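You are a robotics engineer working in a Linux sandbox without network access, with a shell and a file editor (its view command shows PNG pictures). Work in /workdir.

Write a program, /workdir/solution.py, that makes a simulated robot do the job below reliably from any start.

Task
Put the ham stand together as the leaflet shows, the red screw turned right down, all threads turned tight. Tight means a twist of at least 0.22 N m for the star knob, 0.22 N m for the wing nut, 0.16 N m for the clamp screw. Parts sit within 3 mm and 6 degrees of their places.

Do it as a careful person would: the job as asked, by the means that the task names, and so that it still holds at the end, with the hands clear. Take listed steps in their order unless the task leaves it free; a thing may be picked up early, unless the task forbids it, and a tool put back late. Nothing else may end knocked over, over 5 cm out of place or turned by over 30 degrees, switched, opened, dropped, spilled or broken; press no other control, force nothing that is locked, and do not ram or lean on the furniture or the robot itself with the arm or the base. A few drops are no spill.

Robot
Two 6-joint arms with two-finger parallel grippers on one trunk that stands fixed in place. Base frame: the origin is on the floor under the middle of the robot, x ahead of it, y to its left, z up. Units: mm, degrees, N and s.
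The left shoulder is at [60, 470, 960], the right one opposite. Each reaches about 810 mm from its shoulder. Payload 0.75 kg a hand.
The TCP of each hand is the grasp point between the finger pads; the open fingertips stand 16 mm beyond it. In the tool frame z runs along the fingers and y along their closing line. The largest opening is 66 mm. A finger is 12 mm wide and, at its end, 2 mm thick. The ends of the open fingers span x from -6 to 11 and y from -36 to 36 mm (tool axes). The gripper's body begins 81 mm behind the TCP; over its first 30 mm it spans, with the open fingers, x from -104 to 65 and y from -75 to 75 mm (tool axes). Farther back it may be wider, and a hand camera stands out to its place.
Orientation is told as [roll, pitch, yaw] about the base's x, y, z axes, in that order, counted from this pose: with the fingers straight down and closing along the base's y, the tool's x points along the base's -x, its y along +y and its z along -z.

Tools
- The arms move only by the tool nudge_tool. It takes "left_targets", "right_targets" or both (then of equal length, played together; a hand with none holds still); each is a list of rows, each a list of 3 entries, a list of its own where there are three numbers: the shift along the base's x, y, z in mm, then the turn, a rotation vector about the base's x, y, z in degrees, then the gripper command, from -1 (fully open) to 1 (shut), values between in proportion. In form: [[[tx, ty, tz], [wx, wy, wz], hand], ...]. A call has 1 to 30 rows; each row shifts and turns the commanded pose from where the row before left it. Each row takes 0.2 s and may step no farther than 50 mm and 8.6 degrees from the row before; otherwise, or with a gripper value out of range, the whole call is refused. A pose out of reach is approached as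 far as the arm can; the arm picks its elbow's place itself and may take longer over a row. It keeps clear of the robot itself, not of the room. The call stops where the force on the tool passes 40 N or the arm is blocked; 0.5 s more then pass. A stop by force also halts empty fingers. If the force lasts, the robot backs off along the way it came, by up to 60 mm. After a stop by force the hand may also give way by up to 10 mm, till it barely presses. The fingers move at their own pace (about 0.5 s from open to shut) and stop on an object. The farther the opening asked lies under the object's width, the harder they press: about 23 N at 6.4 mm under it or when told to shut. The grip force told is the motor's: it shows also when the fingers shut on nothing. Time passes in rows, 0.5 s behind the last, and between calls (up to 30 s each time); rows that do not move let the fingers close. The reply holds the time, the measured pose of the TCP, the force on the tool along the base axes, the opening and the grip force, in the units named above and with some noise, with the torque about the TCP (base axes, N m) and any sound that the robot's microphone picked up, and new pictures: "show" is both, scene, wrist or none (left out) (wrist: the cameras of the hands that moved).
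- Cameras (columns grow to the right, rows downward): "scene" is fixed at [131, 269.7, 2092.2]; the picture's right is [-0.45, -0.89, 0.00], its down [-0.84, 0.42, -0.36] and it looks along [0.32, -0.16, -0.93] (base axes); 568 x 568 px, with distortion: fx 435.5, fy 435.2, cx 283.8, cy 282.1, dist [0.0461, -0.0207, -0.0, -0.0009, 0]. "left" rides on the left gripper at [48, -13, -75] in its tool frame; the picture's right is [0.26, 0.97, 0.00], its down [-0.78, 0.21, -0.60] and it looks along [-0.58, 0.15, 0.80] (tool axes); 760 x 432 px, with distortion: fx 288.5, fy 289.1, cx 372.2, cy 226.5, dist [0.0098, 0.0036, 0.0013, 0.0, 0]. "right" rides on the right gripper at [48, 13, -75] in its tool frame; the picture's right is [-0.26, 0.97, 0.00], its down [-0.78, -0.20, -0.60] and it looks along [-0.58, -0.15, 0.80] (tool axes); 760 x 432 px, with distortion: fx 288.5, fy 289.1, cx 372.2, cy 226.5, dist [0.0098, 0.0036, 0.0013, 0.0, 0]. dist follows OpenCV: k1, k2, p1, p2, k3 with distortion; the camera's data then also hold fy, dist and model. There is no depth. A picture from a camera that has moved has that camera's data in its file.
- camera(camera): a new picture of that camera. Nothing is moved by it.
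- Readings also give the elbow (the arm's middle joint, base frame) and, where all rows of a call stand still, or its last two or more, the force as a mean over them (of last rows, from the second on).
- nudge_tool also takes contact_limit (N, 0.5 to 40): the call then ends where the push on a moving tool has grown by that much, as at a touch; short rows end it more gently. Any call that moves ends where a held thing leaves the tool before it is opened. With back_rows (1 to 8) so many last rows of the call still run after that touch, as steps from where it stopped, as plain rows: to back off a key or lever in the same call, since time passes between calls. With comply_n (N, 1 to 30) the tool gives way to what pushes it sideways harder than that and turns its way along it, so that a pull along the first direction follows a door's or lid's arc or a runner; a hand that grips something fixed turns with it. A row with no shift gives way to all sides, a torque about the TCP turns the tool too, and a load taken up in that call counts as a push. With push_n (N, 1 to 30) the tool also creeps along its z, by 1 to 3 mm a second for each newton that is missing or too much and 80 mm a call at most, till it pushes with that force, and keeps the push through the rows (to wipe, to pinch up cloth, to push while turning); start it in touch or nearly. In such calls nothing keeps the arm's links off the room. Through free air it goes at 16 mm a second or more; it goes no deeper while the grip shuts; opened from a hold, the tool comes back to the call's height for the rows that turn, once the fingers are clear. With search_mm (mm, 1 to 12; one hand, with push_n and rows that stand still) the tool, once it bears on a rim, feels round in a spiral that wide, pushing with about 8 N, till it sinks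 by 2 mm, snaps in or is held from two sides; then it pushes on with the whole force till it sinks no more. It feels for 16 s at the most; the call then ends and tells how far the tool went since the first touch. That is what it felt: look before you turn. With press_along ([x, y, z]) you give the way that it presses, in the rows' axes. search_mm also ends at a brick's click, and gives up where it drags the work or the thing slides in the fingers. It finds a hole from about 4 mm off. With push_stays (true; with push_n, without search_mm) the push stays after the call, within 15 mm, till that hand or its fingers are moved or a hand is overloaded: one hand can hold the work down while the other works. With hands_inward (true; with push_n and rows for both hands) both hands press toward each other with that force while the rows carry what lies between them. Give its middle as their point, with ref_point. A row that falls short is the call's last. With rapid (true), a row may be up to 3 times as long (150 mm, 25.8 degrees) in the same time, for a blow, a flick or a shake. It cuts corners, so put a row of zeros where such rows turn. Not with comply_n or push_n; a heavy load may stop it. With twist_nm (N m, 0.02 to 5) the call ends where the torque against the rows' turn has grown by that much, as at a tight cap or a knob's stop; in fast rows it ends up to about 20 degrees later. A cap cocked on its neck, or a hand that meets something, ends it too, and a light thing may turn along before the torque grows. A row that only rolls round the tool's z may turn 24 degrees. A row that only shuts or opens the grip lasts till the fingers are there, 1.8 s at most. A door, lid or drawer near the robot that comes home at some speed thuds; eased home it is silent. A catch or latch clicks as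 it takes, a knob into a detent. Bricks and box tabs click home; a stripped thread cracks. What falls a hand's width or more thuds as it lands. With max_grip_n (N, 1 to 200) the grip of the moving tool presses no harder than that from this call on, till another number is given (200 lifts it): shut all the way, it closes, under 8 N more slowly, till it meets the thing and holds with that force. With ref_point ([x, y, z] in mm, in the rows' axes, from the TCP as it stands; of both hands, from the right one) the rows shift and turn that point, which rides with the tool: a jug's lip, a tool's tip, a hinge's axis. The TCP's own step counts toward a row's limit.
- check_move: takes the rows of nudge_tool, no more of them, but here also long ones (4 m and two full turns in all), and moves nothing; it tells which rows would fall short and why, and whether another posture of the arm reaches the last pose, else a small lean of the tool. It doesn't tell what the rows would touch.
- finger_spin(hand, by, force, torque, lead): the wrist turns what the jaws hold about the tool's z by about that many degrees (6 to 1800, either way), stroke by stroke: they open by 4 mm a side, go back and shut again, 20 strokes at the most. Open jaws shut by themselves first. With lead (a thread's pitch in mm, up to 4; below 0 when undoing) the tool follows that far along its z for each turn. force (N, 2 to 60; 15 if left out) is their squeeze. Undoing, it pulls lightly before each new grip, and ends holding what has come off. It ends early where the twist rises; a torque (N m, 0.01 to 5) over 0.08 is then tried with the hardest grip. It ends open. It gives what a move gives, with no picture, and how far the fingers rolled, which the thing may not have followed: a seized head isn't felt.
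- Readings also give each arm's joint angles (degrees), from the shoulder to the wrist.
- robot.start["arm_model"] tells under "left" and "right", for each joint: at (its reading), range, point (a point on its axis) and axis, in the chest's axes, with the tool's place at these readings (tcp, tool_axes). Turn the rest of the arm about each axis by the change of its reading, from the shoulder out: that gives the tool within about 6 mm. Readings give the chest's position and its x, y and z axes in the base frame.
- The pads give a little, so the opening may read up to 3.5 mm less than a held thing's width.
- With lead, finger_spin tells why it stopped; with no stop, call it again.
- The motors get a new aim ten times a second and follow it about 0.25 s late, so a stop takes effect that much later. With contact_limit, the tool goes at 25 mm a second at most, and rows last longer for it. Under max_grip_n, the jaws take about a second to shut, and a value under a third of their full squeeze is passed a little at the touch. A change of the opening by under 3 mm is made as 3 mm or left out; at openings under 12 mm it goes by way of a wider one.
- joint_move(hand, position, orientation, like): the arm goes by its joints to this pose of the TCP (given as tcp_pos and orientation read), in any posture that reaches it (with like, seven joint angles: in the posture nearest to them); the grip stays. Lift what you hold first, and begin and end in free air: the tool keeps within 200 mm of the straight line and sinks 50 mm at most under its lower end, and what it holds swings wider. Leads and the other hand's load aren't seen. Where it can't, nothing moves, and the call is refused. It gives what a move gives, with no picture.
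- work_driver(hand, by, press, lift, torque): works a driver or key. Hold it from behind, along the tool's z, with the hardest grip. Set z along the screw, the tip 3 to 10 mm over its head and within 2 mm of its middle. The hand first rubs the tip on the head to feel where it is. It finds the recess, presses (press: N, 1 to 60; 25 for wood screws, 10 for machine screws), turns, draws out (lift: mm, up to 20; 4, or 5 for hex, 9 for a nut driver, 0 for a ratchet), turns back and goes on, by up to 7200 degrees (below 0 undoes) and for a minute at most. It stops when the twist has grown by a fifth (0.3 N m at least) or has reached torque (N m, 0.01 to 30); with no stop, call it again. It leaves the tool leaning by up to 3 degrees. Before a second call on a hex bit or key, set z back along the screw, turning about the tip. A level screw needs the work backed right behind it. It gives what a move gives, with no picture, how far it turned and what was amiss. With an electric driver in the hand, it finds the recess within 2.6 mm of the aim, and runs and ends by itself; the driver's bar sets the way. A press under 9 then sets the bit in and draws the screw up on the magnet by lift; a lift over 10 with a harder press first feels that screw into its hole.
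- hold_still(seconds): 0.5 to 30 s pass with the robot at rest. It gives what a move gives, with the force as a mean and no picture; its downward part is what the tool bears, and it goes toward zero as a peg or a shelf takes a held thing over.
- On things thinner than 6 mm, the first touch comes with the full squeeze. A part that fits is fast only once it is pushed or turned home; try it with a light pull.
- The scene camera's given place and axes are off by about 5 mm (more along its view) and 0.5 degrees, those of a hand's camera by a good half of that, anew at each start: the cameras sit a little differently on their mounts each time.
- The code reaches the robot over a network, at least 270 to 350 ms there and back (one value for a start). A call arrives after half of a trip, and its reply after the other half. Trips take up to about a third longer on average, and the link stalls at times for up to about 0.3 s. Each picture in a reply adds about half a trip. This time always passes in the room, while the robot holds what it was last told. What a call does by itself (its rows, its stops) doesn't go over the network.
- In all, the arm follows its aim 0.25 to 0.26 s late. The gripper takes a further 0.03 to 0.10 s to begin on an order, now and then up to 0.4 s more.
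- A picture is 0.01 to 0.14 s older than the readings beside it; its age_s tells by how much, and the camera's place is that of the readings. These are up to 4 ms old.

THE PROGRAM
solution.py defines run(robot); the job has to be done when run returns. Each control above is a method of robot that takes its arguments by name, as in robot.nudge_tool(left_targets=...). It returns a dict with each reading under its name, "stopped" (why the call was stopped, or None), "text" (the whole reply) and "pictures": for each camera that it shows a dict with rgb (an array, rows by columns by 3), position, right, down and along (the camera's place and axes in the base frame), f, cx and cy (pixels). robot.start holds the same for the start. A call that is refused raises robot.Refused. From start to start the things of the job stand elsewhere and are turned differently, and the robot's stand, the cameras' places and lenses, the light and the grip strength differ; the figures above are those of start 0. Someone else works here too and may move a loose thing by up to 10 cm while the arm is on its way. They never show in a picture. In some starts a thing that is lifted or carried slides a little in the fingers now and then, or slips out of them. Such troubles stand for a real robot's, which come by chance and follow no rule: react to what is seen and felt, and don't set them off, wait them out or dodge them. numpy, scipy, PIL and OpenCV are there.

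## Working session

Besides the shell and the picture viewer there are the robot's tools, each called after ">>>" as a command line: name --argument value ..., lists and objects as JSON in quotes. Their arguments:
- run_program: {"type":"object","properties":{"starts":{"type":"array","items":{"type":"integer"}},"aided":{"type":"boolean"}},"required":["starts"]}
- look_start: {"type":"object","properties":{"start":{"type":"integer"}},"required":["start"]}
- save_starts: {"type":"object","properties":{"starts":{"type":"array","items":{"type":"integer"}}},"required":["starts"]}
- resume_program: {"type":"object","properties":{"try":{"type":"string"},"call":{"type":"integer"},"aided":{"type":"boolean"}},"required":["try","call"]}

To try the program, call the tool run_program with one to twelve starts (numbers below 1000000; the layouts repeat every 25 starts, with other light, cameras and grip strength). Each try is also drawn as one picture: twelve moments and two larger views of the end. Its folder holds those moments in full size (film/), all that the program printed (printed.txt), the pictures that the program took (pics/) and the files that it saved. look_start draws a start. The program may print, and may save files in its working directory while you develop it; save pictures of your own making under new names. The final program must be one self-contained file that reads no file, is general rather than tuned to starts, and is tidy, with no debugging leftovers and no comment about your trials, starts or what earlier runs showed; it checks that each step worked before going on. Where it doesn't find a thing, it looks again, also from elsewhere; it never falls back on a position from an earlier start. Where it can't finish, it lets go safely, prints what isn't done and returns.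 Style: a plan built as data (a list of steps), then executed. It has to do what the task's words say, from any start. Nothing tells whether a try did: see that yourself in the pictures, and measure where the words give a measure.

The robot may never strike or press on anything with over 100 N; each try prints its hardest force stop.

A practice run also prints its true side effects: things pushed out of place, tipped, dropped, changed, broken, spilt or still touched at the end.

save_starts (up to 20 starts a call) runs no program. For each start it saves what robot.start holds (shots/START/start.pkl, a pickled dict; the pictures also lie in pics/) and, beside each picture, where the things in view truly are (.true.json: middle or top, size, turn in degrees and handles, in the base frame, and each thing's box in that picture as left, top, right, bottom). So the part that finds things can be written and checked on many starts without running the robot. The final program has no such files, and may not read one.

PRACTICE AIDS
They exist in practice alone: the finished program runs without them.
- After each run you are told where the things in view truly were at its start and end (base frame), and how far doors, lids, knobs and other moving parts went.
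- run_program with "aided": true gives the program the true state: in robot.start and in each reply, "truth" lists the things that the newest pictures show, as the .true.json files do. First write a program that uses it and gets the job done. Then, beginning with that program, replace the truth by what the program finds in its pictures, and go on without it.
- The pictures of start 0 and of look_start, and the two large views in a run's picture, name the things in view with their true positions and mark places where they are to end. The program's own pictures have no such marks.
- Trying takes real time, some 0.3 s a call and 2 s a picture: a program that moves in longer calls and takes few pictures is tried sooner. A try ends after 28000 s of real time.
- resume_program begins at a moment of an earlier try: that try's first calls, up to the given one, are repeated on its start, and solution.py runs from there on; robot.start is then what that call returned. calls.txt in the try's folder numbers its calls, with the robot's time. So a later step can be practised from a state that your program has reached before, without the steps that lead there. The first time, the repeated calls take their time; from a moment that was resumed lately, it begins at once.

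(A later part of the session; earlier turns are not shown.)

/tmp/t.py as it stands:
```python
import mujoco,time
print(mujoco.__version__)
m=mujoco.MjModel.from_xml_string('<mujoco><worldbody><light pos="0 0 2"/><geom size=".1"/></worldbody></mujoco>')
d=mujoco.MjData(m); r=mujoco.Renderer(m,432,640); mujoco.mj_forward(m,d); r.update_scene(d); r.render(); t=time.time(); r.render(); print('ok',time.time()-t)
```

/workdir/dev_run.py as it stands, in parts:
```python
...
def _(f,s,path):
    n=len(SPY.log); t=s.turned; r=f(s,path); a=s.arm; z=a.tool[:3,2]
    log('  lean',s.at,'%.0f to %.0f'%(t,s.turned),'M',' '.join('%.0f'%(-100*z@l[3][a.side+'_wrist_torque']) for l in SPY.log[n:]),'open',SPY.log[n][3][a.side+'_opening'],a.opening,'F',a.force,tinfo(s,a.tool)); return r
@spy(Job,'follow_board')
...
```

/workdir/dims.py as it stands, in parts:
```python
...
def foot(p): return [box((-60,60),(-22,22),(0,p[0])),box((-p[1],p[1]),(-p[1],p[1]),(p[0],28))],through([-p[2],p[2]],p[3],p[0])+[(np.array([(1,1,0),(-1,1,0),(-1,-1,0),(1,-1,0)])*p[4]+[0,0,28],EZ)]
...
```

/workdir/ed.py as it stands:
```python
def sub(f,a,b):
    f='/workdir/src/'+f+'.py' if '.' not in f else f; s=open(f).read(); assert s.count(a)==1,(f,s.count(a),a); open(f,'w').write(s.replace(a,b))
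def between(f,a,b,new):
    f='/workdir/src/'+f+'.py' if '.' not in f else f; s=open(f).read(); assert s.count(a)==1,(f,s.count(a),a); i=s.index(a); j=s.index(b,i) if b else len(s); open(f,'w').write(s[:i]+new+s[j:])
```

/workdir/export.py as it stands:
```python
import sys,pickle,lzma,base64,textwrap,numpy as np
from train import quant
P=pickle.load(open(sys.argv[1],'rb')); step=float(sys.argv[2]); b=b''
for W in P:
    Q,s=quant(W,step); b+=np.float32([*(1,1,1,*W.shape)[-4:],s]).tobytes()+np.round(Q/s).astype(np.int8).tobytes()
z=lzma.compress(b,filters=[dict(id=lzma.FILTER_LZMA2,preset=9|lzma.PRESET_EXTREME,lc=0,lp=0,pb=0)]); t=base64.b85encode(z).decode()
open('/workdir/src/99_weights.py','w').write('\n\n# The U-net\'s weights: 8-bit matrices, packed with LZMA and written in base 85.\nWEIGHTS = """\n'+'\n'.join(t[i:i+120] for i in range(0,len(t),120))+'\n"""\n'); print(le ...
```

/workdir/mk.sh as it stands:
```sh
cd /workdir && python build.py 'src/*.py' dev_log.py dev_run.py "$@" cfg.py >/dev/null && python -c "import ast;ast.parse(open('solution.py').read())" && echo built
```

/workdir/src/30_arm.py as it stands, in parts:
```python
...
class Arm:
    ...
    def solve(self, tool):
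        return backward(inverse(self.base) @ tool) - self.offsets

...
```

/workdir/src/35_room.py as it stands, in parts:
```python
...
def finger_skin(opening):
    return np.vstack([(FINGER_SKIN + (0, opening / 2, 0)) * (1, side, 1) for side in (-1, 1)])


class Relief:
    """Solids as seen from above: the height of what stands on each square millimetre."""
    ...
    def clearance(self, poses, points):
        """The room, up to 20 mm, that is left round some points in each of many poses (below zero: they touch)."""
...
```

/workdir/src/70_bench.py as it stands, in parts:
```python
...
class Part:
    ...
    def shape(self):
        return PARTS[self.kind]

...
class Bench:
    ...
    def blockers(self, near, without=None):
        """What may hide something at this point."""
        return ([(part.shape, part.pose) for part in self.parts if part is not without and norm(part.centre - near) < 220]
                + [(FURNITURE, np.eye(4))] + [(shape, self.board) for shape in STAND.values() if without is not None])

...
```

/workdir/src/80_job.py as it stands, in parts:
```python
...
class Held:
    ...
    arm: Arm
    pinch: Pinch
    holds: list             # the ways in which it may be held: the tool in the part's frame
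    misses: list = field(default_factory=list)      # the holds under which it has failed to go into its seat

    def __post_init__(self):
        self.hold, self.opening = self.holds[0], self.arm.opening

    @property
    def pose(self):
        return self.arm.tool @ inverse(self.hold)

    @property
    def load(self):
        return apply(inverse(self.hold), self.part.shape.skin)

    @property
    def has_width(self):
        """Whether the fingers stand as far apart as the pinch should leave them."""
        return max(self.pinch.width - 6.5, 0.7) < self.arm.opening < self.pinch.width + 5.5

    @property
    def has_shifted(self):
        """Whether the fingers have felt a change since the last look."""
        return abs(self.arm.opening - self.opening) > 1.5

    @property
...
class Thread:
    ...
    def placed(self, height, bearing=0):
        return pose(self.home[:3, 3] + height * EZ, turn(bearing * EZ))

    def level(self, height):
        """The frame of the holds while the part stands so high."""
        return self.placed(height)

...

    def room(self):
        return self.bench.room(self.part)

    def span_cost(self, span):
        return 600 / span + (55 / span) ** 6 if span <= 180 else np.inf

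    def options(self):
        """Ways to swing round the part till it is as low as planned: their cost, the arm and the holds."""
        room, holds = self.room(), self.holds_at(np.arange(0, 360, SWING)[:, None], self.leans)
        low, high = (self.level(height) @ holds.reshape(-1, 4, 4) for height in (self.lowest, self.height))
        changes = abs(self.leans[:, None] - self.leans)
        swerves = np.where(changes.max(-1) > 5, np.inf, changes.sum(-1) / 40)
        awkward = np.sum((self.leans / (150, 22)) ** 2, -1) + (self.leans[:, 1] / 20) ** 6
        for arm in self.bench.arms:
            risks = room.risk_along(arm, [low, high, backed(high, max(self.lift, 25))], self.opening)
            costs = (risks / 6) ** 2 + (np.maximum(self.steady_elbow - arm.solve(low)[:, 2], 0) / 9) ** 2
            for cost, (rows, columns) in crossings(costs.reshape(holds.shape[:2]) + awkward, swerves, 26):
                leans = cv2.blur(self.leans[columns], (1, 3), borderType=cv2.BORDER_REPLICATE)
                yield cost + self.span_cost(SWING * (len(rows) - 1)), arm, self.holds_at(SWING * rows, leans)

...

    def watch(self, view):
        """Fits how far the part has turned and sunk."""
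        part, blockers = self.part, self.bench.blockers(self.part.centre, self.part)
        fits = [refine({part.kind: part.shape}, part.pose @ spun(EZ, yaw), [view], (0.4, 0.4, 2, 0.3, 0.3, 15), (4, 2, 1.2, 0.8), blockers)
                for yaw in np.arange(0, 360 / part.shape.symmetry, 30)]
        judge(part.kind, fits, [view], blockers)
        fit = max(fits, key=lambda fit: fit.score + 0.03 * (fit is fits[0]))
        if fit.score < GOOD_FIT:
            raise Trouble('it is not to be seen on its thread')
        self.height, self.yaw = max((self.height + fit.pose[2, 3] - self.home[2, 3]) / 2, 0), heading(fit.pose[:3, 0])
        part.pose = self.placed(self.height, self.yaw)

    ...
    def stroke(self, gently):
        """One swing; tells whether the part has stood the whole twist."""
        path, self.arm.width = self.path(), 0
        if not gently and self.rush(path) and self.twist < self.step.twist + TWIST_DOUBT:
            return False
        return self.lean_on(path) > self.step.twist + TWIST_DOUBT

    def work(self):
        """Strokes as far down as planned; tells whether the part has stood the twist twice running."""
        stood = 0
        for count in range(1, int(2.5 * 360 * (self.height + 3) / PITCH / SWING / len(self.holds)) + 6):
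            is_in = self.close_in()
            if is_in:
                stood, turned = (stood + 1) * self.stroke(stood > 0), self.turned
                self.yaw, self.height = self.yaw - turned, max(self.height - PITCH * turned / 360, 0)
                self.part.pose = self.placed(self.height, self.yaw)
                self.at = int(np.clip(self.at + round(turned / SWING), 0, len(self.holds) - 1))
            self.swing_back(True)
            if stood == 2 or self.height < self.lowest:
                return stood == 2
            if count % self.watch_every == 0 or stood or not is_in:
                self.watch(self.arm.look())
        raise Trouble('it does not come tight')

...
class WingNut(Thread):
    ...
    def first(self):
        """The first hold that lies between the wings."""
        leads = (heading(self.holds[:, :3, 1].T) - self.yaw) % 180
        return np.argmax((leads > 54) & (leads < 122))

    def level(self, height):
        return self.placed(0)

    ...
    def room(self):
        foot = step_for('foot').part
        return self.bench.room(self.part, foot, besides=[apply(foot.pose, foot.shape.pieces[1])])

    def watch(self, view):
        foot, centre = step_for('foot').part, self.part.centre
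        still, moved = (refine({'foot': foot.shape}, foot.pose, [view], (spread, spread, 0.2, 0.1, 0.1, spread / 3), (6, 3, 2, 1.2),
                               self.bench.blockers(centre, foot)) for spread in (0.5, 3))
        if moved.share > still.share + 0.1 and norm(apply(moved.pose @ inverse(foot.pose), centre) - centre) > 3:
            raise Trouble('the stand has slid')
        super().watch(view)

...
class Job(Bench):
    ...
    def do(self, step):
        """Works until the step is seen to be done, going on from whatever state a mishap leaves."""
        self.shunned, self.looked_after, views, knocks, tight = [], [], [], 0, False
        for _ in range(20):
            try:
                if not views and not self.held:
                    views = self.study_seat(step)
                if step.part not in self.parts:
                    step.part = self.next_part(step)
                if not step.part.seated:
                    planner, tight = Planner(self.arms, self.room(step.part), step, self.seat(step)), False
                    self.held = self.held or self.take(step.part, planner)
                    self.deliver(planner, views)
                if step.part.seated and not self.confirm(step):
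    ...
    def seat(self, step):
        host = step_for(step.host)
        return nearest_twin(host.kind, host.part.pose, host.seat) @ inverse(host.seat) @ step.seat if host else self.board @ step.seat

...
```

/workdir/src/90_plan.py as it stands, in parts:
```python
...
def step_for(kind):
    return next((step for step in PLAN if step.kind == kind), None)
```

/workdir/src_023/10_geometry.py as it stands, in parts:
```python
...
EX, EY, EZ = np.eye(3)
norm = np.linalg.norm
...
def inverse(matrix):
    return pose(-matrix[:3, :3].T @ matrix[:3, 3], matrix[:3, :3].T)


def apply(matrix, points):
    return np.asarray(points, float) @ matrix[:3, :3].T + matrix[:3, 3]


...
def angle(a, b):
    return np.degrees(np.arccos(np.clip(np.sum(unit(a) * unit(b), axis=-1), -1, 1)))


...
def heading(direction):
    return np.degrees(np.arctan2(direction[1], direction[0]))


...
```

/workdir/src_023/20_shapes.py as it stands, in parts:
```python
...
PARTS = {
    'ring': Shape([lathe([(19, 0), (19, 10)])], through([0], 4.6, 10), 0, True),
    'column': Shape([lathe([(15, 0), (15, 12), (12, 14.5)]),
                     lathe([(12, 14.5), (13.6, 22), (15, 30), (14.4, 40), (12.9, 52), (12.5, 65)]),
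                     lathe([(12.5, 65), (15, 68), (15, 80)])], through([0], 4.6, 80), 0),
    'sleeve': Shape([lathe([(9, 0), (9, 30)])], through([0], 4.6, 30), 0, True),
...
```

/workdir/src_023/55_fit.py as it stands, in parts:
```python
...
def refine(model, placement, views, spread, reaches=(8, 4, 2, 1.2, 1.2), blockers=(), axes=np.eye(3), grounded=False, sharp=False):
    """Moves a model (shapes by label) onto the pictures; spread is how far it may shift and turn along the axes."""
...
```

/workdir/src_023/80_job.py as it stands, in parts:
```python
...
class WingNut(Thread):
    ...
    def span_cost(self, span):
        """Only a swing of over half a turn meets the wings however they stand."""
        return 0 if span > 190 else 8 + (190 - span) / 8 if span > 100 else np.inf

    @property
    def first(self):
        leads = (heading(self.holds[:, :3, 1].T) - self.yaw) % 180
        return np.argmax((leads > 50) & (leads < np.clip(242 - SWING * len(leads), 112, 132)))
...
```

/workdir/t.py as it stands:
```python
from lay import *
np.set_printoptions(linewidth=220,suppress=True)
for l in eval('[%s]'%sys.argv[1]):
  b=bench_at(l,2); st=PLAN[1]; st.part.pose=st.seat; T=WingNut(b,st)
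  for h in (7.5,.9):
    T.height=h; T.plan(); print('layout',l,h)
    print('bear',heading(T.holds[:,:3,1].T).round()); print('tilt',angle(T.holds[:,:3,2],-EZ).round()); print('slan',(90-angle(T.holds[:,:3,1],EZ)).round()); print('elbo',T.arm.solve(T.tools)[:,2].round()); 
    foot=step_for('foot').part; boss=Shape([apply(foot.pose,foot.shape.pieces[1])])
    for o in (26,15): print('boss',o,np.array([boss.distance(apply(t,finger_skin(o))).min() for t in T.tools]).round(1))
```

```bash
cd /workdir; python - <<'E'
from ed import *
sub('80_job',"""        awkward = np.sum((self.leans / (150, 22)) ** 2, -1) + (self.leans[:, 1] / 20) ** 6
""","""        awkward = np.sum((self.leans / (150, 22)) ** 2, -1) + (self.leans[:, 1] / 23) ** 6
""")
sub('80_job',"""            costs = (risks / 6) ** 2 + (np.maximum(self.steady_elbow - arm.solve(low)[:, 2], 0) / 9) ** 2
""","""            costs, some = (risks / 6) ** 2 + (np.maximum(self.steady_elbow - arm.solve(low)[:, 2], 0) / 9) ** 2, np.isfinite(risks)
            if some.any():
                costs[some] += np.exp(3.5 - 0.8 * room.things.clearance(low[some], finger_skin(self.opening - 10)))
""")
between('80_job','        """The first hold that lies between the wings."""','    def level(self, height):\n        return self.placed(0)','''        """The first hold that lies well enough between the wings."""
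        leads = (heading(self.holds[:, :3, 1].T) - self.yaw) % 180
        overlaps = abs(leads - 88) - 50 + 0.45 * angle(self.holds[:, :3, 2], -EZ)
        return np.argmin(np.arange(len(leads)) + np.maximum(overlaps, 0) ** 2 / 6)

''')
sub('80_job',"""        foot = step_for('foot').part
        return self.bench.room(self.part, foot, besides=[apply(foot.pose, foot.shape.pieces[1])])""","""        foot = step_for('foot')
        return self.bench.room(self.part, foot.part, besides=[apply(self.bench.seat(foot), foot.part.shape.pieces[1])])""")
sub('80_job',"""        foot, centre = step_for('foot').part, self.part.centre
        still, moved = (refine({'foot': foot.shape}, foot.pose, [view], (spread, spread, 0.2, 0.1, 0.1, spread / 3), (6, 3, 2, 1.2),
                               self.bench.blockers(centre, foot)) for spread in (0.5, 3))
        if moved.share > still.share + 0.1 and norm(apply(moved.pose @ inverse(foot.pose), centre) - centre) > 3:""","""        foot, due, centre = step_for('foot').part, self.bench.seat(step_for('foot')), self.part.centre
        still, moved = (refine({'foot': foot.shape}, due, [view], (spread, spread, 0.2, 0.1, 0.1, spread / 3), (6, 3, 2, 1.2),
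                               self.bench.blockers(centre, foot)) for spread in (0.5, 3))
        if moved.share > still.share + 0.1 and norm(apply(moved.pose @ inverse(due), centre) - centre) > 3.5:""")
sub('80_job',"for _ in range(20):\n            try:\n                if not views","for _ in range(30):\n            try:\n                if not views")
E
grep -n "def between" -A8 ed.py; grep -n "def first" -A12 src/80_job.py; sh mk.sh; OPENBLAS_NUM_THREADS=1 timeout 500 python t.py 7,22,10,0
```

```text
3:def between(f,a,b,new):
4-    f='/workdir/src/'+f+'.py' if '.' not in f else f; s=open(f).read(); assert s.count(a)==1,(f,s.count(a),a); i=s.index(a); j=s.index(b,i) if b else len(s); open(f,'w').write(s[:i]+new+s[j:])
346:    def first(self):
347-        """The first hold that lies well enough between the wings."""
348-        leads = (heading(self.holds[:, :3, 1].T) - self.yaw) % 180
349-        overlaps = abs(leads - 88) - 50 + 0.45 * angle(self.holds[:, :3, 2], -EZ)
350-        return np.argmin(np.arange(len(leads)) + np.maximum(overlaps, 0) ** 2 / 6)
351-
352-    def level(self, height):
353-        return self.placed(0)
354-
355-    def depths(self, rotations):
356-        lowest = (rotations[..., 2, :] @ box((-4.5, 6), (-10, 10), (0,)).T).min(-1)
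357-        return (GRIPS['nut'][0] + lowest) / -rotations[..., 2, 2]
358-
built
layout 7 7.5
bear [-165. -172.  180.  172.  165.  158.  150.  142.  135.  128.  120.  112.  105.   98.   90.   83.   75.   68.   60.   52.]
tilt [40. 42. 46. 47. 45. 40. 35. 33. 33. 35. 35. 37. 39. 39. 36. 31. 29. 28. 28. 27.]
slan [-18. -15. -10.  -5.   0.   3.   3.   3.   3.   5.   5.   5.   5.   5.   7.  10.  15.  20.  23.  25.]
elbo [22. 32. 38. 43. 44. 40. 37. 39. 43. 49. 50. 53. 54. 51. 43. 32. 27. 29. 29. 29.]
boss 26 [3.5 3.7 3.8 3.3 1.5 1.5 1.4 1.4 1.8 2.6 3.9 4.  6.  6.6 8.2 7.3 6.4 6.2 4.9 2.6]
boss 15 [7.4 7.7 7.4 6.9 4.9 3.5 3.2 3.9 3.9 4.1 4.1 3.4 4.7 6.1 5.2 6.7 7.  5.2 3.1 1.5]
layout 7 0.9
bear [-142. -150. -158. -165. -172.  180.  172.  165.  158.  150.  142.  135.  128.  120.  112.  105.   98.   90.   83.   75.   68.   60.   52.   45.   38.]
tilt [36. 37. 38. 40. 42. 46. 47. 45. 40. 35. 33. 33. 35. 35. 35. 34. 31. 29. 28. 28. 28. 29. 30. 30. 31.]
slan [-30. -28. -25. -20. -15. -10.  -5.   0.   3.   3.   3.   3.   5.   5.   5.   7.  10.  15.  20.  23.  27.  28.  30.  30.  30.]
elbo [27. 32. 31. 29. 32. 38. 43. 44. 40. 37. 39. 43. 49. 50. 50. 46. 41. 34. 32. 29. 31. 31. 34. 34. 37.]
boss 26 [ 3.2  1.   1.7  2.8  3.7  3.8  3.3  1.5  1.5  1.4  1.4  1.8  2.6  3.9  4.6  7.1  8.9 10.7 10.1  9.2  8.1  6.7  5.4  3.2  1.9]
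boss 15 [4.8 5.2 5.3 6.8 7.7 7.4 6.9 4.9 3.5 3.2 3.9 3.9 4.1 4.1 4.1 5.6 8.5 7.8 8.3 8.9 8.5 6.6 4.6 2.9 2.2]
layout 22 7.5
bear [-158. -165. -172.  180.  172.  165.  158.  150.  142.  135.  128.  120.  113.  105.   98.   90.   83.   75.   68.   60.]
tilt [42. 43. 42. 42. 38. 35. 32. 30. 30. 30. 30. 30. 30. 30. 32. 33. 35. 35. 34. 33.]
slan [-13. -10.  -7.  -3.  -2.   2.   3.   5.   5.   5.   5.   3.   2.   0.   0.   2.   3.   5.   7.   8.]
elbo [35. 42. 47. 51. 53. 51. 50. 50. 54. 57. 58. 59. 58. 55. 54. 54. 53. 49. 42. 34.]
boss 26 [6.  5.9 5.9 5.6 3.3 2.5 2.3 2.2 2.2 2.2 3.1 4.5 5.1 7.9 7.2 7.7 5.3 4.7 4.4 1.9]
boss 15 [ 9.7  9.7 10.   9.1  7.1  5.4  4.5  6.   6.   6.   6.   5.1  4.5  6.3  7.2  6.3  5.4  4.7  2.8  1.4]
layout 22 0.9
bear [-135. -142. -150. -158. -165. -172.  180.  172.  165.  158.  150.  142.  135.  128.  120.  113.  105.   98.   90.   83.   75.   68.   60.   52.   45.]
tilt [23. 25. 27. 29. 31. 36. 38. 38. 35. 32. 30. 30. 30. 30. 30. 30. 30. 30. 30. 29. 26. 22. 21. 21. 22.]
slan [-20. -20. -18. -15. -10.  -7.  -3.  -2.   2.   3.   5.   5.   5.   5.   3.   2.   0.   2.   3.   5.   7.  10.  13.  17.  18.]
elbo [31. 36. 37. 36. 34. 41. 48. 53. 51. 50. 50. 54. 57. 58. 59. 58. 55. 53. 51. 46. 38. 33. 33. 37. 37.]
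boss 26 [3.4 2.6 3.4 4.5 5.5 5.7 5.6 3.3 2.5 2.3 2.2 2.2 2.2 3.1 4.5 5.1 7.9 8.8 9.  7.7 8.2 6.9 4.7 2.8 1.6]
boss 15 [6.2 6.3 6.4 7.7 9.1 9.6 9.  7.1 5.4 4.5 6.  6.  6.  6.  5.1 4.5 6.3 8.5 7.6 8.1 6.5 5.2 3.9 3.6 3.4]
layout 10 7.5
bear [-150. -158. -165. -172.  180.  172.  165.  158.  150.  142.  135.  128.  120.  112.  105.   98.   90.   83.   75.   68.]
tilt [46. 44. 42. 38. 35. 32. 29. 27. 25. 25. 25. 25. 25. 27. 28. 32. 33. 35. 35. 35.]
slan [-8. -7. -3. -2.  0.  2.  3.  5.  5.  5.  5.  3.  2.  0.  0.  0.  2.  3.  5.  5.]
elbo [37. 46. 50. 53. 54. 54. 52. 52. 53. 55. 57. 57. 56. 57. 56. 57. 56. 54. 50. 41.]
boss 26 [9.3 8.1 7.7 6.9 4.9 4.8 3.6 3.2 3.7 3.7 3.7 3.8 5.2 5.8 8.2 7.2 7.7 5.3 4.7 4. ]
boss 15 [13.2 11.9 11.6 11.1 10.   7.8  6.1  7.1  7.2  6.8  6.8  6.8  5.9  5.1  6.7  7.2  6.3  5.4  4.7  2.8]
layout 10 0.9
bear [-150. -158. -165. -172.  180.  172.  165.  158.  150.  142.  135.  128.  120.  112.  105.   98.   90.   83.   75.   68.   60.   53.   45.   38.   30.]
tilt [49. 45. 42. 38. 35. 32. 29. 27. 25. 25. 25. 25. 25. 27. 28. 30. 30. 30. 29. 26. 22. 20. 18. 16. 15.]
slan [-5. -5. -3. -2.  0.  2.  3.  5.  5.  5.  5.  3.  2.  0.  0.  2.  3.  5.  5.  7. 10. 13. 15. 15. 15.]
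elbo [30. 44. 50. 53. 54. 54. 52. 52. 53. 55. 57. 57. 56. 57. 56. 57. 54. 52. 44. 36. 34. 36. 36. 34. 34.]
boss 26 [10.1  8.5  7.7  6.9  4.9  4.8  3.6  3.2  3.7  3.7  3.7  3.8  5.2  5.8  8.2  8.8  9.   7.   7.7  5.6  4.4  3.1  2.3  1.9  1.6]
boss 15 [14.5 12.5 11.6 11.1 10.   7.8  6.1  7.1  7.2  6.8  6.8  6.8  5.9  5.1  6.7  8.5  7.6  7.4  6.   4.5  4.   4.3  4.9  5.7  6.2]
layout 0 7.5
bear [-165. -172.  180.  172.  165.  158.  150.  142.  135.  128.  120.  112.  105.   98.   90.   83.   75.   68.   60.   52.]
tilt [39. 37. 33. 32. 29. 27. 25. 25. 25. 25. 25. 25. 25. 25. 25. 27. 28. 30. 30. 30.]
slan [-5. -3. -2.  2.  3.  5.  5.  5.  5.  3.  2.  0.  0.  0.  0.  0.  2.  3.  5.  5.]
elbo [44. 50. 52. 52. 52. 52. 54. 57. 60. 62. 63. 62. 60. 58. 56. 54. 54. 53. 49. 42.]
boss 26 [ 7.1  6.5  4.9  4.8  3.6  3.2  3.7  3.7  3.7  3.8  5.2  5.9  9.  10.  10.   9.3  8.   5.   2.1  1.7]
boss 15 [11.1 10.6  9.6  7.8  6.1  7.1  7.2  6.8  6.8  6.8  5.9  5.5  7.4  9.7 10.   9.3  6.4  3.9  2.2  2.2]
layout 0 0.9
bear [-128. -135. -142. -150. -158. -165. -172.  180.  172.  165.  158.  150.  142.  135.  128.  120.  112.  105.   98.   90.   83.   75.   68.   60.   52.]
tilt [16. 17. 19. 20. 22. 26. 29. 30. 30. 29. 27. 25. 25. 25. 25. 25. 25. 25. 25. 25. 27. 28. 30. 30. 30.]
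slan [-15. -15. -15. -13. -10.  -7.  -5.  -3.   0.   3.   5.   5.   5.   5.   3.   2.   0.   0.   0.   0.   0.   2.   3.   5.   5.]
elbo [37. 40. 42. 42. 39. 40. 46. 51. 52. 52. 52. 54. 57. 60. 62. 63. 62. 60. 58. 56. 54. 54. 53. 49. 42.]
boss 26 [ 5.   3.4  3.9  4.1  5.3  6.   6.1  5.3  4.7  3.6  3.2  3.7  3.7  3.7  3.8  5.2  5.9  9.  10.  10.   9.3  8.   5.   2.1  1.7]
boss 15 [ 7.3  7.   6.7  6.8  8.4  9.6  9.7  9.2  7.5  6.1  7.1  7.2  6.8  6.8  6.8  5.9  5.5  7.4  9.7 10.   9.3  6.4  3.9  2.2  2.2]
```

```bash
cd /workdir; python - <<'E'
from ed import *
sub('80_job',"""            if some.any():
                costs[some] += np.exp(3.5 - 0.8 * room.things.clearance(low[some], finger_skin(self.opening - 10)))
""","""            costs[some] += self.crowding(low[some])
""")
sub('80_job',"""    def span_cost(self, span):
        return 600""","""    def crowding(self, tools):
        """The cost of what the shut fingers come close to."""
        return 0

    def span_cost(self, span):
        return 600""")
between('80_job',"""    def room(self):
        foot = step_for('foot')""","    def watch(self, view):\n        foot, due",'''    @property
    def boss(self):
        return apply(self.bench.seat(step_for('foot')), PARTS['foot'].pieces[1])

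    def room(self):
        return self.bench.room(self.part, step_for('foot').part, besides=[self.boss])

    def crowding(self, tools):
        return np.exp(3.3 - 0.8 * Relief([self.boss]).clearance(tools, finger_skin(16)))

''')
E
sh mk.sh; OPENBLAS_NUM_THREADS=1 timeout 500 python t.py 7,22,10,0
```

```text
built
layout 7 7.5
bear [-165. -172.  180.  172.  165.  158.  150.  142.  135.  128.  120.  112.  105.   98.   90.   83.   75.   68.   60.   52.]
tilt [40. 42. 46. 47. 45. 40. 35. 33. 33. 35. 35. 37. 39. 39. 36. 31. 29. 28. 28. 27.]
slan [-18. -15. -10.  -5.   0.   3.   3.   3.   3.   5.   5.   5.   5.   5.   7.  10.  15.  20.  23.  25.]
elbo [22. 32. 38. 43. 44. 40. 37. 39. 43. 49. 50. 53. 54. 51. 43. 32. 27. 29. 29. 29.]
boss 26 [3.5 3.7 3.8 3.3 1.5 1.5 1.4 1.4 1.8 2.6 3.9 4.  6.  6.6 8.2 7.3 6.4 6.2 4.9 2.6]
boss 15 [7.4 7.7 7.4 6.9 4.9 3.5 3.2 3.9 3.9 4.1 4.1 3.4 4.7 6.1 5.2 6.7 7.  5.2 3.1 1.5]
layout 7 0.9
bear [-142. -150. -158. -165. -172.  180.  172.  165.  158.  150.  142.  135.  128.  120.  112.  105.   98.   90.   83.   75.   68.   60.   52.   45.   38.]
tilt [36. 37. 38. 40. 42. 46. 47. 45. 40. 35. 33. 33. 35. 35. 35. 34. 31. 29. 28. 28. 28. 29. 30. 30. 31.]
slan [-30. -28. -25. -20. -15. -10.  -5.   0.   3.   3.   3.   3.   5.   5.   5.   7.  10.  15.  20.  23.  27.  28.  30.  30.  30.]
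elbo [27. 32. 31. 29. 32. 38. 43. 44. 40. 37. 39. 43. 49. 50. 50. 46. 41. 34. 32. 29. 31. 31. 34. 34. 37.]
boss 26 [ 3.2  1.   1.7  2.8  3.7  3.8  3.3  1.5  1.5  1.4  1.4  1.8  2.6  3.9  4.6  7.1  8.9 10.7 10.1  9.2  8.1  6.7  5.4  3.2  1.9]
boss 15 [4.8 5.2 5.3 6.8 7.7 7.4 6.9 4.9 3.5 3.2 3.9 3.9 4.1 4.1 4.1 5.6 8.5 7.8 8.3 8.9 8.5 6.6 4.6 2.9 2.2]
layout 22 7.5
bear [-158. -165. -172.  180.  172.  165.  158.  150.  142.  135.  128.  120.  113.  105.   98.   90.   83.   75.   68.   60.]
tilt [42. 43. 42. 42. 38. 35. 32. 30. 30. 30. 30. 30. 30. 30. 32. 33. 35. 35. 34. 33.]
slan [-13. -10.  -7.  -3.  -2.   2.   3.   5.   5.   5.   5.   3.   2.   0.   0.   2.   3.   5.   7.   8.]
elbo [35. 42. 47. 51. 53. 51. 50. 50. 54. 57. 58. 59. 58. 55. 54. 54. 53. 49. 42. 34.]
boss 26 [6.  5.9 5.9 5.6 3.3 2.5 2.3 2.2 2.2 2.2 3.1 4.5 5.1 7.9 7.2 7.7 5.3 4.7 4.4 1.9]
boss 15 [ 9.7  9.7 10.   9.1  7.1  5.4  4.5  6.   6.   6.   6.   5.1  4.5  6.3  7.2  6.3  5.4  4.7  2.8  1.4]
layout 22 0.9
bear [-135. -142. -150. -158. -165. -172.  180.  172.  165.  158.  150.  142.  135.  128.  120.  113.  105.   98.   90.   83.   75.   68.   60.   52.   45.]
tilt [23. 25. 27. 29. 31. 36. 38. 38. 35. 32. 30. 30. 30. 30. 30. 30. 30. 30. 30. 29. 26. 22. 21. 21. 22.]
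slan [-20. -20. -18. -15. -10.  -7.  -3.  -2.   2.   3.   5.   5.   5.   5.   3.   2.   0.   2.   3.   5.   7.  10.  13.  17.  18.]
elbo [31. 36. 37. 36. 34. 41. 48. 53. 51. 50. 50. 54. 57. 58. 59. 58. 55. 53. 51. 46. 38. 33. 33. 37. 37.]
boss 26 [3.4 2.6 3.4 4.5 5.5 5.7 5.6 3.3 2.5 2.3 2.2 2.2 2.2 3.1 4.5 5.1 7.9 8.8 9.  7.7 8.2 6.9 4.7 2.8 1.6]
boss 15 [6.2 6.3 6.4 7.7 9.1 9.6 9.  7.1 5.4 4.5 6.  6.  6.  6.  5.1 4.5 6.3 8.5 7.6 8.1 6.5 5.2 3.9 3.6 3.4]
layout 10 7.5
bear [-150. -158. -165. -172.  180.  172.  165.  158.  150.  142.  135.  128.  120.  112.  105.   98.   90.   83.   75.   68.]
tilt [46. 44. 42. 38. 35. 32. 29. 27. 25. 25. 25. 25. 25. 27. 28. 32. 33. 35. 35. 35.]
slan [-8. -7. -3. -2.  0.  2.  3.  5.  5.  5.  5.  3.  2.  0.  0.  0.  2.  3.  5.  5.]
elbo [37. 46. 50. 53. 54. 54. 52. 52. 53. 55. 57. 57. 56. 57. 56. 57. 56. 54. 50. 41.]
boss 26 [9.3 8.1 7.7 6.9 4.9 4.8 3.6 3.2 3.7 3.7 3.7 3.8 5.2 5.8 8.2 7.2 7.7 5.3 4.7 4. ]
boss 15 [13.2 11.9 11.6 11.1 10.   7.8  6.1  7.1  7.2  6.8  6.8  6.8  5.9  5.1  6.7  7.2  6.3  5.4  4.7  2.8]
layout 10 0.9
bear [-150. -158. -165. -172.  180.  172.  165.  158.  150.  142.  135.  128.  120.  112.  105.   98.   90.   83.   75.   68.   60.   53.   45.   38.   30.]
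tilt [49. 45. 42. 38. 35. 32. 29. 27. 25. 25. 25. 25. 25. 27. 28. 30. 30. 30. 29. 26. 22. 20. 18. 16. 15.]
slan [-5. -5. -3. -2.  0.  2.  3.  5.  5.  5.  5.  3.  2.  0.  0.  2.  3.  5.  5.  7. 10. 13. 15. 15. 15.]
elbo [30. 44. 50. 53. 54. 54. 52. 52. 53. 55. 57. 57. 56. 57. 56. 57. 54. 52. 44. 36. 34. 36. 36. 34. 34.]
boss 26 [10.1  8.5  7.7  6.9  4.9  4.8  3.6  3.2  3.7  3.7  3.7  3.8  5.2  5.8  8.2  8.8  9.   7.   7.7  5.6  4.4  3.1  2.3  1.9  1.6]
boss 15 [14.5 12.5 11.6 11.1 10.   7.8  6.1  7.1  7.2  6.8  6.8  6.8  5.9  5.1  6.7  8.5  7.6  7.4  6.   4.5  4.   4.3  4.9  5.7  6.2]
layout 0 7.5
bear [-165. -172.  180.  172.  165.  158.  150.  142.  135.  128.  120.  112.  105.   98.   90.   83.   75.   68.   60.   52.]
tilt [39. 37. 33. 32. 29. 27. 25. 25. 25. 25. 25. 25. 25. 25. 25. 27. 28. 30. 30. 30.]
slan [-5. -3. -2.  2.  3.  5.  5.  5.  5.  3.  2.  0.  0.  0.  0.  0.  2.  3.  5.  5.]
elbo [44. 50. 52. 52. 52. 52. 54. 57. 60. 62. 63. 62. 60. 58. 56. 54. 54. 53. 49. 42.]
boss 26 [ 7.1  6.5  4.9  4.8  3.6  3.2  3.7  3.7  3.7  3.8  5.2  5.9  9.  10.  10.   9.3  8.   5.   2.1  1.7]
boss 15 [11.1 10.6  9.6  7.8  6.1  7.1  7.2  6.8  6.8  6.8  5.9  5.5  7.4  9.7 10.   9.3  6.4  3.9  2.2  2.2]
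layout 0 0.9
bear [-128. -135. -142. -150. -158. -165. -172.  180.  172.  165.  158.  150.  142.  135.  128.  120.  112.  105.   98.   90.   83.   75.   68.   60.   52.]
tilt [16. 17. 19. 20. 22. 26. 29. 30. 30. 29. 27. 25. 25. 25. 25. 25. 25. 25. 25. 25. 27. 28. 30. 30. 30.]
slan [-15. -15. -15. -13. -10.  -7.  -5.  -3.   0.   3.   5.   5.   5.   5.   3.   2.   0.   0.   0.   0.   0.   2.   3.   5.   5.]
elbo [37. 40. 42. 42. 39. 40. 46. 51. 52. 52. 52. 54. 57. 60. 62. 63. 62. 60. 58. 56. 54. 54. 53. 49. 42.]
boss 26 [ 5.   3.4  3.9  4.1  5.3  6.   6.1  5.3  4.7  3.6  3.2  3.7  3.7  3.7  3.8  5.2  5.9  9.  10.  10.   9.3  8.   5.   2.1  1.7]
boss 15 [ 7.3  7.   6.7  6.8  8.4  9.6  9.7  9.2  7.5  6.1  7.1  7.2  6.8  6.8  6.8  5.9  5.5  7.4  9.7 10.   9.3  6.4  3.9  2.2  2.2]  File "<stdin>", line 7
    return 600""","""    def crowding(self, tools):
                  ^^^^^^^^^^^^^^^^^^^^^^^^^^^^^^^^^
SyntaxError: invalid syntax. Perhaps you forgot a comma?
```

```bash
cd /workdir; python - <<'E' && sh mk.sh && OPENBLAS_NUM_THREADS=1 timeout 500 python t.py 7,22,10,0 | cut -c1-150
from ed import *
sub('80_job',"""            if some.any():
                costs[some] += np.exp(3.5 - 0.8 * room.things.clearance(low[some], finger_skin(self.opening - 10)))
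""","""            costs[some] += self.crowding(low[some])
""")
sub('80_job','''    def span_cost(self, span):
        return 600''','''    def crowding(self, tools):
        """The cost of what the shut fingers come close to."""
        return 0

    def span_cost(self, span):
        return 600''')
between('80_job',"""    def room(self):
        foot = step_for('foot')""","    def watch(self, view):\n        foot, due",'''    @property
    def boss(self):
        return apply(self.bench.seat(step_for('foot')), PARTS['foot'].pieces[1])

    def room(self):
        return self.bench.room(self.part, step_for('foot').part, besides=[self.boss])

    def crowding(self, tools):
        return np.exp(3.3 - 0.8 * Relief([self.boss]).clearance(tools, finger_skin(16)))

''')
E
```

```text
built
layout 7 7.5
bear [-158. -165. -172.  180.  172.  165.  158.  150.  143.  135.  128.  120.  112.  105.   98.   90.   83.   75.   68.   60.]
tilt [43. 44. 47. 49. 49. 45. 42. 41. 42. 41. 39. 37. 37. 36. 37. 36. 36. 35. 35. 35.]
slan [-23. -20. -15. -10.  -5.   0.   5.  10.  13.  15.  15.  13.  12.  10.  12.  15.  18.  22.  25.  28.]
elbo [22. 30. 35. 41. 45. 44. 41. 42. 47. 49. 51. 51. 53. 52. 52. 50. 50. 48. 48. 49.]
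boss 26 [3.  3.3 3.6 2.9 3.5 1.5 1.8 1.9 3.7 4.3 4.9 5.3 5.7 6.7 7.7 8.9 7.1 5.6 3.7 2.7]
boss 15 [6.7 6.6 7.4 7.6 7.  4.9 3.5 4.6 5.9 5.8 6.1 6.8 7.4 6.6 7.4 6.4 4.4 4.9 4.7 2. ]
layout 7 0.9
bear [-142. -150. -158. -165. -172.  180.  172.  165.  158.  150.  143.  135.  128.  120.  112.  105.   98.   90.   83.   75.   68.   60.   52.   45. 
tilt [36. 37. 38. 40. 42. 46. 47. 45. 42. 41. 42. 41. 39. 37. 37. 35. 33. 32. 30. 30. 30. 30. 30. 30. 31.]
slan [-30. -28. -25. -20. -15. -10.  -5.   0.   5.  10.  13.  15.  15.  13.  12.  12.  15.  20.  23.  27.  28.  30.  30.  30.  30.]
elbo [27. 32. 31. 29. 32. 38. 43. 44. 41. 42. 47. 49. 51. 51. 53. 50. 46. 43. 39. 38. 36. 36. 34. 34. 37.]
boss 26 [ 3.2  1.   1.7  2.8  3.7  3.8  3.3  1.5  1.8  1.9  3.7  4.3  4.9  5.3  5.7  7.   9.1 11.1  9.9  8.9  8.   6.8  5.4  3.2  1.9]
boss 15 [4.8 5.2 5.3 6.8 7.7 7.4 6.9 4.9 3.5 4.6 5.9 5.8 6.1 6.8 7.4 8.1 9.4 8.9 7.4 7.8 8.4 6.8 4.6 2.9 2.2]
layout 22 7.5
bear [-150. -158. -165. -172.  180.  172.  165.  158.  150.  142.  135.  128.  120.  112.  105.   98.   90.   83.   75.   68.]
tilt [37. 39. 41. 41. 40. 38. 37. 36. 35. 33. 30. 28. 26. 27. 29. 30. 30. 31. 30. 30.]
slan [-20. -18. -15. -10.  -5.   0.   5.   8.  10.  10.  10.   8.   7.   5.   5.   5.   5.   7.  10.  13.]
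elbo [40. 46. 50. 51. 52. 51. 50. 50. 52. 55. 52. 52. 51. 53. 55. 56. 53. 51. 49. 48.]
boss 26 [4.8 4.1 4.5 5.  5.2 3.9 3.4 2.7 4.1 4.6 5.2 5.1 5.4 6.9 8.  9.2 9.5 6.6 6.5 5.3]
boss 15 [8.  7.6 8.5 9.  8.6 7.3 5.8 5.8 7.  6.5 6.8 7.2 8.1 7.1 6.6 8.3 7.4 7.2 5.7 3.1]
layout 22 0.9
bear [-135. -142. -150. -158. -165. -172.  180.  172.  165.  158.  150.  142.  135.  128.  120.  112.  105.   98.   90.   83.   75.   68.   60.   52. 
tilt [30. 30. 33. 35. 38. 39. 40. 38. 37. 36. 35. 33. 30. 28. 26. 27. 29. 30. 29. 27. 25. 24. 22. 21. 21.]
slan [-25. -23. -22. -18. -15. -10.  -5.   0.   5.   8.  10.  10.  10.   8.   7.   5.   5.   5.   7.  10.  15.  18.  20.  20.  20.]
elbo [42. 43. 45. 45. 48. 50. 52. 51. 50. 50. 52. 55. 52. 52. 51. 53. 55. 56. 52. 49. 47. 46. 44. 41. 40.]
boss 26 [ 4.7  2.6  3.2  3.9  4.4  4.9  5.2  3.9  3.4  2.7  4.1  4.6  5.2  5.1  5.4  6.9  8.   9.2 10.   7.9  8.1  7.6  6.   4.   2.1]
boss 15 [6.3 6.6 6.5 7.1 8.2 8.9 8.6 7.3 5.8 5.8 7.  6.5 6.8 7.2 8.1 7.1 6.6 8.3 7.9 8.7 7.8 5.9 4.5 3.7 3.9]
layout 10 7.5
bear [-142. -150. -158. -165. -172.  180.  172.  165.  158.  150.  142.  135.  128.  120.  112.  105.   98.   90.   83.   75.   68.]
tilt [39. 38. 38. 39. 38. 35. 32. 29. 27. 26. 27. 27. 26. 26. 25. 25. 27. 29. 29. 27. 25.]
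slan [-18. -15. -10.  -5.  -2.   0.   2.   3.   7.   8.  10.  10.   8.   7.   5.   5.   5.   5.   7.  10.  13.]
elbo [46. 49. 49. 50. 53. 54. 54. 52. 51. 51. 54. 57. 58. 58. 57. 56. 56. 54. 52. 49. 49.]
boss 26 [6.7 6.4 6.7 7.1 6.9 4.9 4.8 3.6 4.2 5.6 5.9 5.9 5.6 5.4 7.2 8.2 9.9 9.5 7.3 7.8 6.6]
boss 15 [10.6  9.8 10.1 11.1 11.1 10.   7.8  6.1  8.   7.8  7.5  7.4  7.5  8.1  7.7  7.7  9.1  8.1  7.9  6.1  4.3]
layout 10 0.9
bear [-165. -172.  180.  172.  165.  158.  150.  142.  135.  128.  120.  112.  105.   98.   90.   83.   75.   68.   60.   52.   45.   38.   30.   23. 
tilt [40. 38. 35. 32. 29. 27. 26. 27. 27. 26. 26. 25. 25. 24. 22. 21. 21. 21. 20. 21. 22. 24. 26. 27. 27. 27.]
slan [-3. -2.  0.  2.  3.  7.  8. 10. 10.  8.  7.  5.  5.  7. 10. 15. 18. 20. 20. 20. 20. 18. 17. 13. 12. 10.]
elbo [49. 53. 54. 54. 52. 51. 51. 54. 57. 58. 58. 57. 56. 53. 50. 50. 50. 49. 46. 46. 47. 47. 49. 49. 52. 54.]
boss 26 [ 7.5  6.9  4.9  4.8  3.6  4.2  5.6  5.9  5.9  5.6  5.4  7.2  8.2 10.7 11.5 10.7  9.8 10.   7.8  6.2  5.   4.2  3.8  4.3  4.7  4.5]
boss 15 [11.5 11.1 10.   7.8  6.1  8.   7.8  7.5  7.4  7.5  8.1  7.7  7.7  9.9 10.5 11.1 10.   8.3  7.4  6.5  6.9  8.3  8.3  8.6  8.6  8.8]
layout 0 7.5
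bear [-142. -150. -158. -165. -172.  180.  172.  165.  158.  150.  142.  135.  128.  120.  112.  105.   98.   90.   83.   75.   68.   60.   52.]
tilt [27. 27. 28. 30. 31. 30. 30. 29. 27. 24. 22. 21. 21. 21. 21. 21. 21. 21. 21. 20. 19. 17. 16.]
slan [-18. -17. -13. -12.  -8.  -5.   0.   3.   5.   5.   5.   5.   5.   5.   5.   5.   5.   5.   7.   8.  12.  13.  15.]
elbo [46. 48. 48. 52. 53. 54. 52. 52. 52. 51. 52. 51. 53. 54. 55. 55. 54. 53. 53. 51. 51. 47. 48.]
boss 26 [ 4.2  4.   5.1  5.   5.4  4.7  4.7  3.6  3.2  4.1  4.5  4.9  4.9  6.2  8.1  9.7 11.4 10.8 10.4  9.7  7.7  6.1  4.2]
boss 15 [ 7.6  7.1  8.2  8.5  8.8  8.8  7.5  6.1  7.1  7.4  7.2  7.5  8.   8.9  9.2  9.2 10.8 11.3 10.4  8.1  6.3  5.4  5.5]
layout 0 0.9
bear [-172.  180.  172.  165.  158.  150.  142.  135.  128.  120.  112.  105.   98.   90.   83.   75.   68.   60.   52.   45.   38.   30.   23.   15. 
tilt [35. 33. 32. 29. 27. 24. 22. 21. 21. 21. 21. 21. 21. 21. 19. 18. 17. 17. 17. 17. 18. 21. 24. 26. 26. 26.]
slan [-3. -2.  2.  3.  5.  5.  5.  5.  5.  5.  5.  5.  5.  5.  7. 10. 13. 17. 17. 17. 15. 15. 13. 12.  8.  7.]
elbo [48. 52. 52. 52. 52. 51. 52. 51. 53. 54. 55. 55. 54. 53. 51. 49. 48. 49. 46. 45. 42. 46. 47. 50. 51. 53.]
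boss 26 [ 6.7  4.9  4.8  3.6  3.2  4.1  4.5  4.9  4.9  6.2  8.1  9.7 11.4 10.8 11.  10.5  8.6  6.9  5.6  4.5  3.9  3.5  4.1  4.7  4.9  4.1]
boss 15 [10.5  9.6  7.8  6.1  7.1  7.4  7.2  7.5  8.   8.9  9.2  9.2 10.8 11.3 10.8  8.9  7.5  6.4  5.8  7.1  8.2  8.   8.2  8.5  9.2  8.1]
```

```bash
cd /workdir; python - <<'E'
from ed import *
sub('80_job',"stood, turned = (stood + 1) * self.stroke(stood > 0), self.turned","stood, turned = (stood + 1) * (self.stroke(stood > 0) and self.height < 2.5), self.turned")
sub('dev_run.py',"' '.join('%.0f'%(-100*z@l[3][a.side+'_wrist_torque'])","' '.join('%.0f'%(100*l[3][a.side+'_wrist_torque'][2])")
E
tail -2 train6.log; ls -la net6*; pkill -f train.py; cp net6.pkl.ema net6a.ema; python export.py net6a.ema 0.1; sh mk.sh; cat v6.py; grep -E "STEP [56]" -A22 runs/023_start22/log.txt | cut -c1-170 | head -50
```

```text
12000 [0.6902 0.0383] [0.2679 0.0131] 3252
14000 [0.6803 0.038 ] [0.2733 0.0129] 3743
-rw-r--r-- 1 agent agent 825760 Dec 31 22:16 net6.pkl
-rw-r--r-- 1 agent agent 825760 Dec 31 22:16 net6.pkl.ema
207071 179680
built
# v6.py GLOB : where the present net disagrees with labels -> dis.pkl ; shows the worst (SKIP=n)
from label import *
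fs=sorted(glob.glob('data/%s.jpg'%sys.argv[1]))
if not os.environ.get('SKIP'):
    out=[]
    for f in fs:
        rgb=cv2.imread(f); L=cv2.imread(f[:-3]+'png',0); lab=segment(rgb,(L==128).astype(np.uint8)); P=np.stack([lab[l] for l in LABELS[:-1]]); N=P.argmax(0); l=L[::2,::2]
        bad=(l<64)&((l&15)!=N)&(P.max(0)>170)&((l&15)!=12)&((l&15)!=15)&(N!=15); bad=cv2.erode(bad.astype(np.uint8),np.ones((3,3))); n,cc,st,c=cv2.connectedComponentsWithStats(bad)
        if n>1: k=1+st[1:,4].argmax(); out.append((int(st[k,4]),f,c[k]*2,KINDS[np.bincount(l[cc==k]&15).argmax()],KINDS[np.bincount(N[cc==k]).argmax()]))
    out.sort(key=lambda o:-o[0]); pickle.dump(out,open('dis.pkl','wb'))
out=pickle.load(open('dis.pkl','rb')); k0=int(os.environ.get('SKIP',0)); ims=[]; print(len(fs),[sum(o[0]>t for o in out) for t in (400,200,100,50,25)])
for j,(a,f,c,l,n) in list(enumerate(out))[k0:k0+80]:
    im=cv2.imread(f); L=cv2.imread(f[:-3]+'png',0); e=cv2.morphologyEx(L,cv2.MORPH_GRADIENT,np.ones((2,2),np.uint8))>0; im=np.clip(im*1.3,0,255).astype(np.uint8); im[(L&64)>0]//=2; im[e]=(0,255,0); k=.7
    im=cv2.warpAffine(im,np.array([[k,0,80-c[0]*k],[0,k,80-c[1]*k]]),(160,160),flags=cv2.INTER_AREA); cv2.putText(im,'%d:%s'%(j,f[14:-4]),(3,12),0,.42,(255,0,255)); cv2.putText(im,'%s/%s'%(l,n),(3,155),0,.45,(255,0,0)); ims.append(im)
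sheet(ims,10)
[772 1702] STEP 5 far steady pin
[777 1718]   board [-0.9  0.8 -0.2]  yaw -0.10
[779 1723]   locate v135 True moved 7.2 0.81/0.79 truth+9.5+0.2-3.3 tilt 0/177
[781 1729]   locate v136 True moved 5.1 0.73/0.80 truth+6.7+2.9-0.6 tilt 0/177
[781 1729]   pick right at [  70. -324.   47.] cost 2.0 pinch 0 tilt 46 hold (6.0 0.0 48.5|-0 -135 -0)
[788 1739]   hold v137 open 11.0/12.0 shift(tool) [0.  0.1 0. ] [0. 0. 0.] 0.48/0.34 truth+7.2+2.4+0.5 tilt 0/3
[791 1753]   hold v138 open 11.0/12.0 shift(tool) [-4.2 -0.2  2.8] [-0.  0. -0.] 0.65/0.02 truth+5.7+2.8+4.1 tilt 2/1
[793 1756]   hold v139 open 11.0/12.0 shift(tool) [0.2 0.1 0.1] [ 0. -0.  0.] 0.60/0.04 truth+5.7+2.2+4.0 tilt 2/0
[793 1756]   board [-0.6  0.4 -0.4]  yaw -0.17
[799 1765]   enter True calls 6 tilt 45 off (0.5 0.0 -4.1|-1 0 0) F [5.7 7.  4.4]
[803 1771]   hold v140 open 11.0/12.0 shift(tool) [ 3.6  0.  -3.1] [0. 0. 0.] 0.64/0.07 truth+5.8+3.3-0.2 tilt 1/1
[803 1771]   lower True fall 0.00 z 82 66 66
[803 1771]   let go at (54.6 -60.9 17.3|1 1 -164) F [ 0.9 -1.2  3.8]
[810 1787]   board [-0.8 -0.2  0.3]  yaw -0.12
[814 1793]   board [-1.1 -0.2  0. ]  yaw -0.20
[814 1793]   locate v144 False moved 0.0 0.33/0.35 truth+6.7+3.8+1.4 tilt 0/0
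[814 1793]    ! far steady pin: the part is not where it was
[822 1808] spot 4 views; odd [('pin', array([  60., -262.,   69.]), 'truth+16.6-4.2-23.2 tilt 0/90')] missing []
[824 1813]   locate v149 True moved 49.9 0.92/0.77 truth-2.3-1.1-1.2 tilt 0/113
[826 1816]   locate v150 True moved 7.4 0.76/0.75 truth-6.4-1.0+2.6 tilt 0/108
[828 1818]   locate v151 True moved 8.1 0.74/0.64 truth-10.1-2.3+8.8 tilt 0/106
[831 1829]   locate v152 True moved 52.6 0.84/0.78 truth+6.9+2.2+4.8 tilt 0/180
[834 1843]   locate v153 True moved 2.1 0.78/0.67 truth+6.9+2.1+5.6 tilt 0/177
--
[1064 2411] STEP 6 near steady pin
[1068 2423]   board [-0.2 -0.1 -0.3]  yaw -0.22
[1092 2472] spot 12 views; odd [] missing ['pin']
[1140 2598] spot 12 views; odd [] missing ['pin']
[1185 2704] spot 12 views; odd [] missing ['pin']
[1239 2846] spot 12 views; odd [] missing ['pin']
[1239 2846] FAILED GiveUp('the part is nowhere to be seen')  ['run', 'do', 'next_part']
[1241 2855] CHECKPOINT next [] cpu 156 mem 405
```

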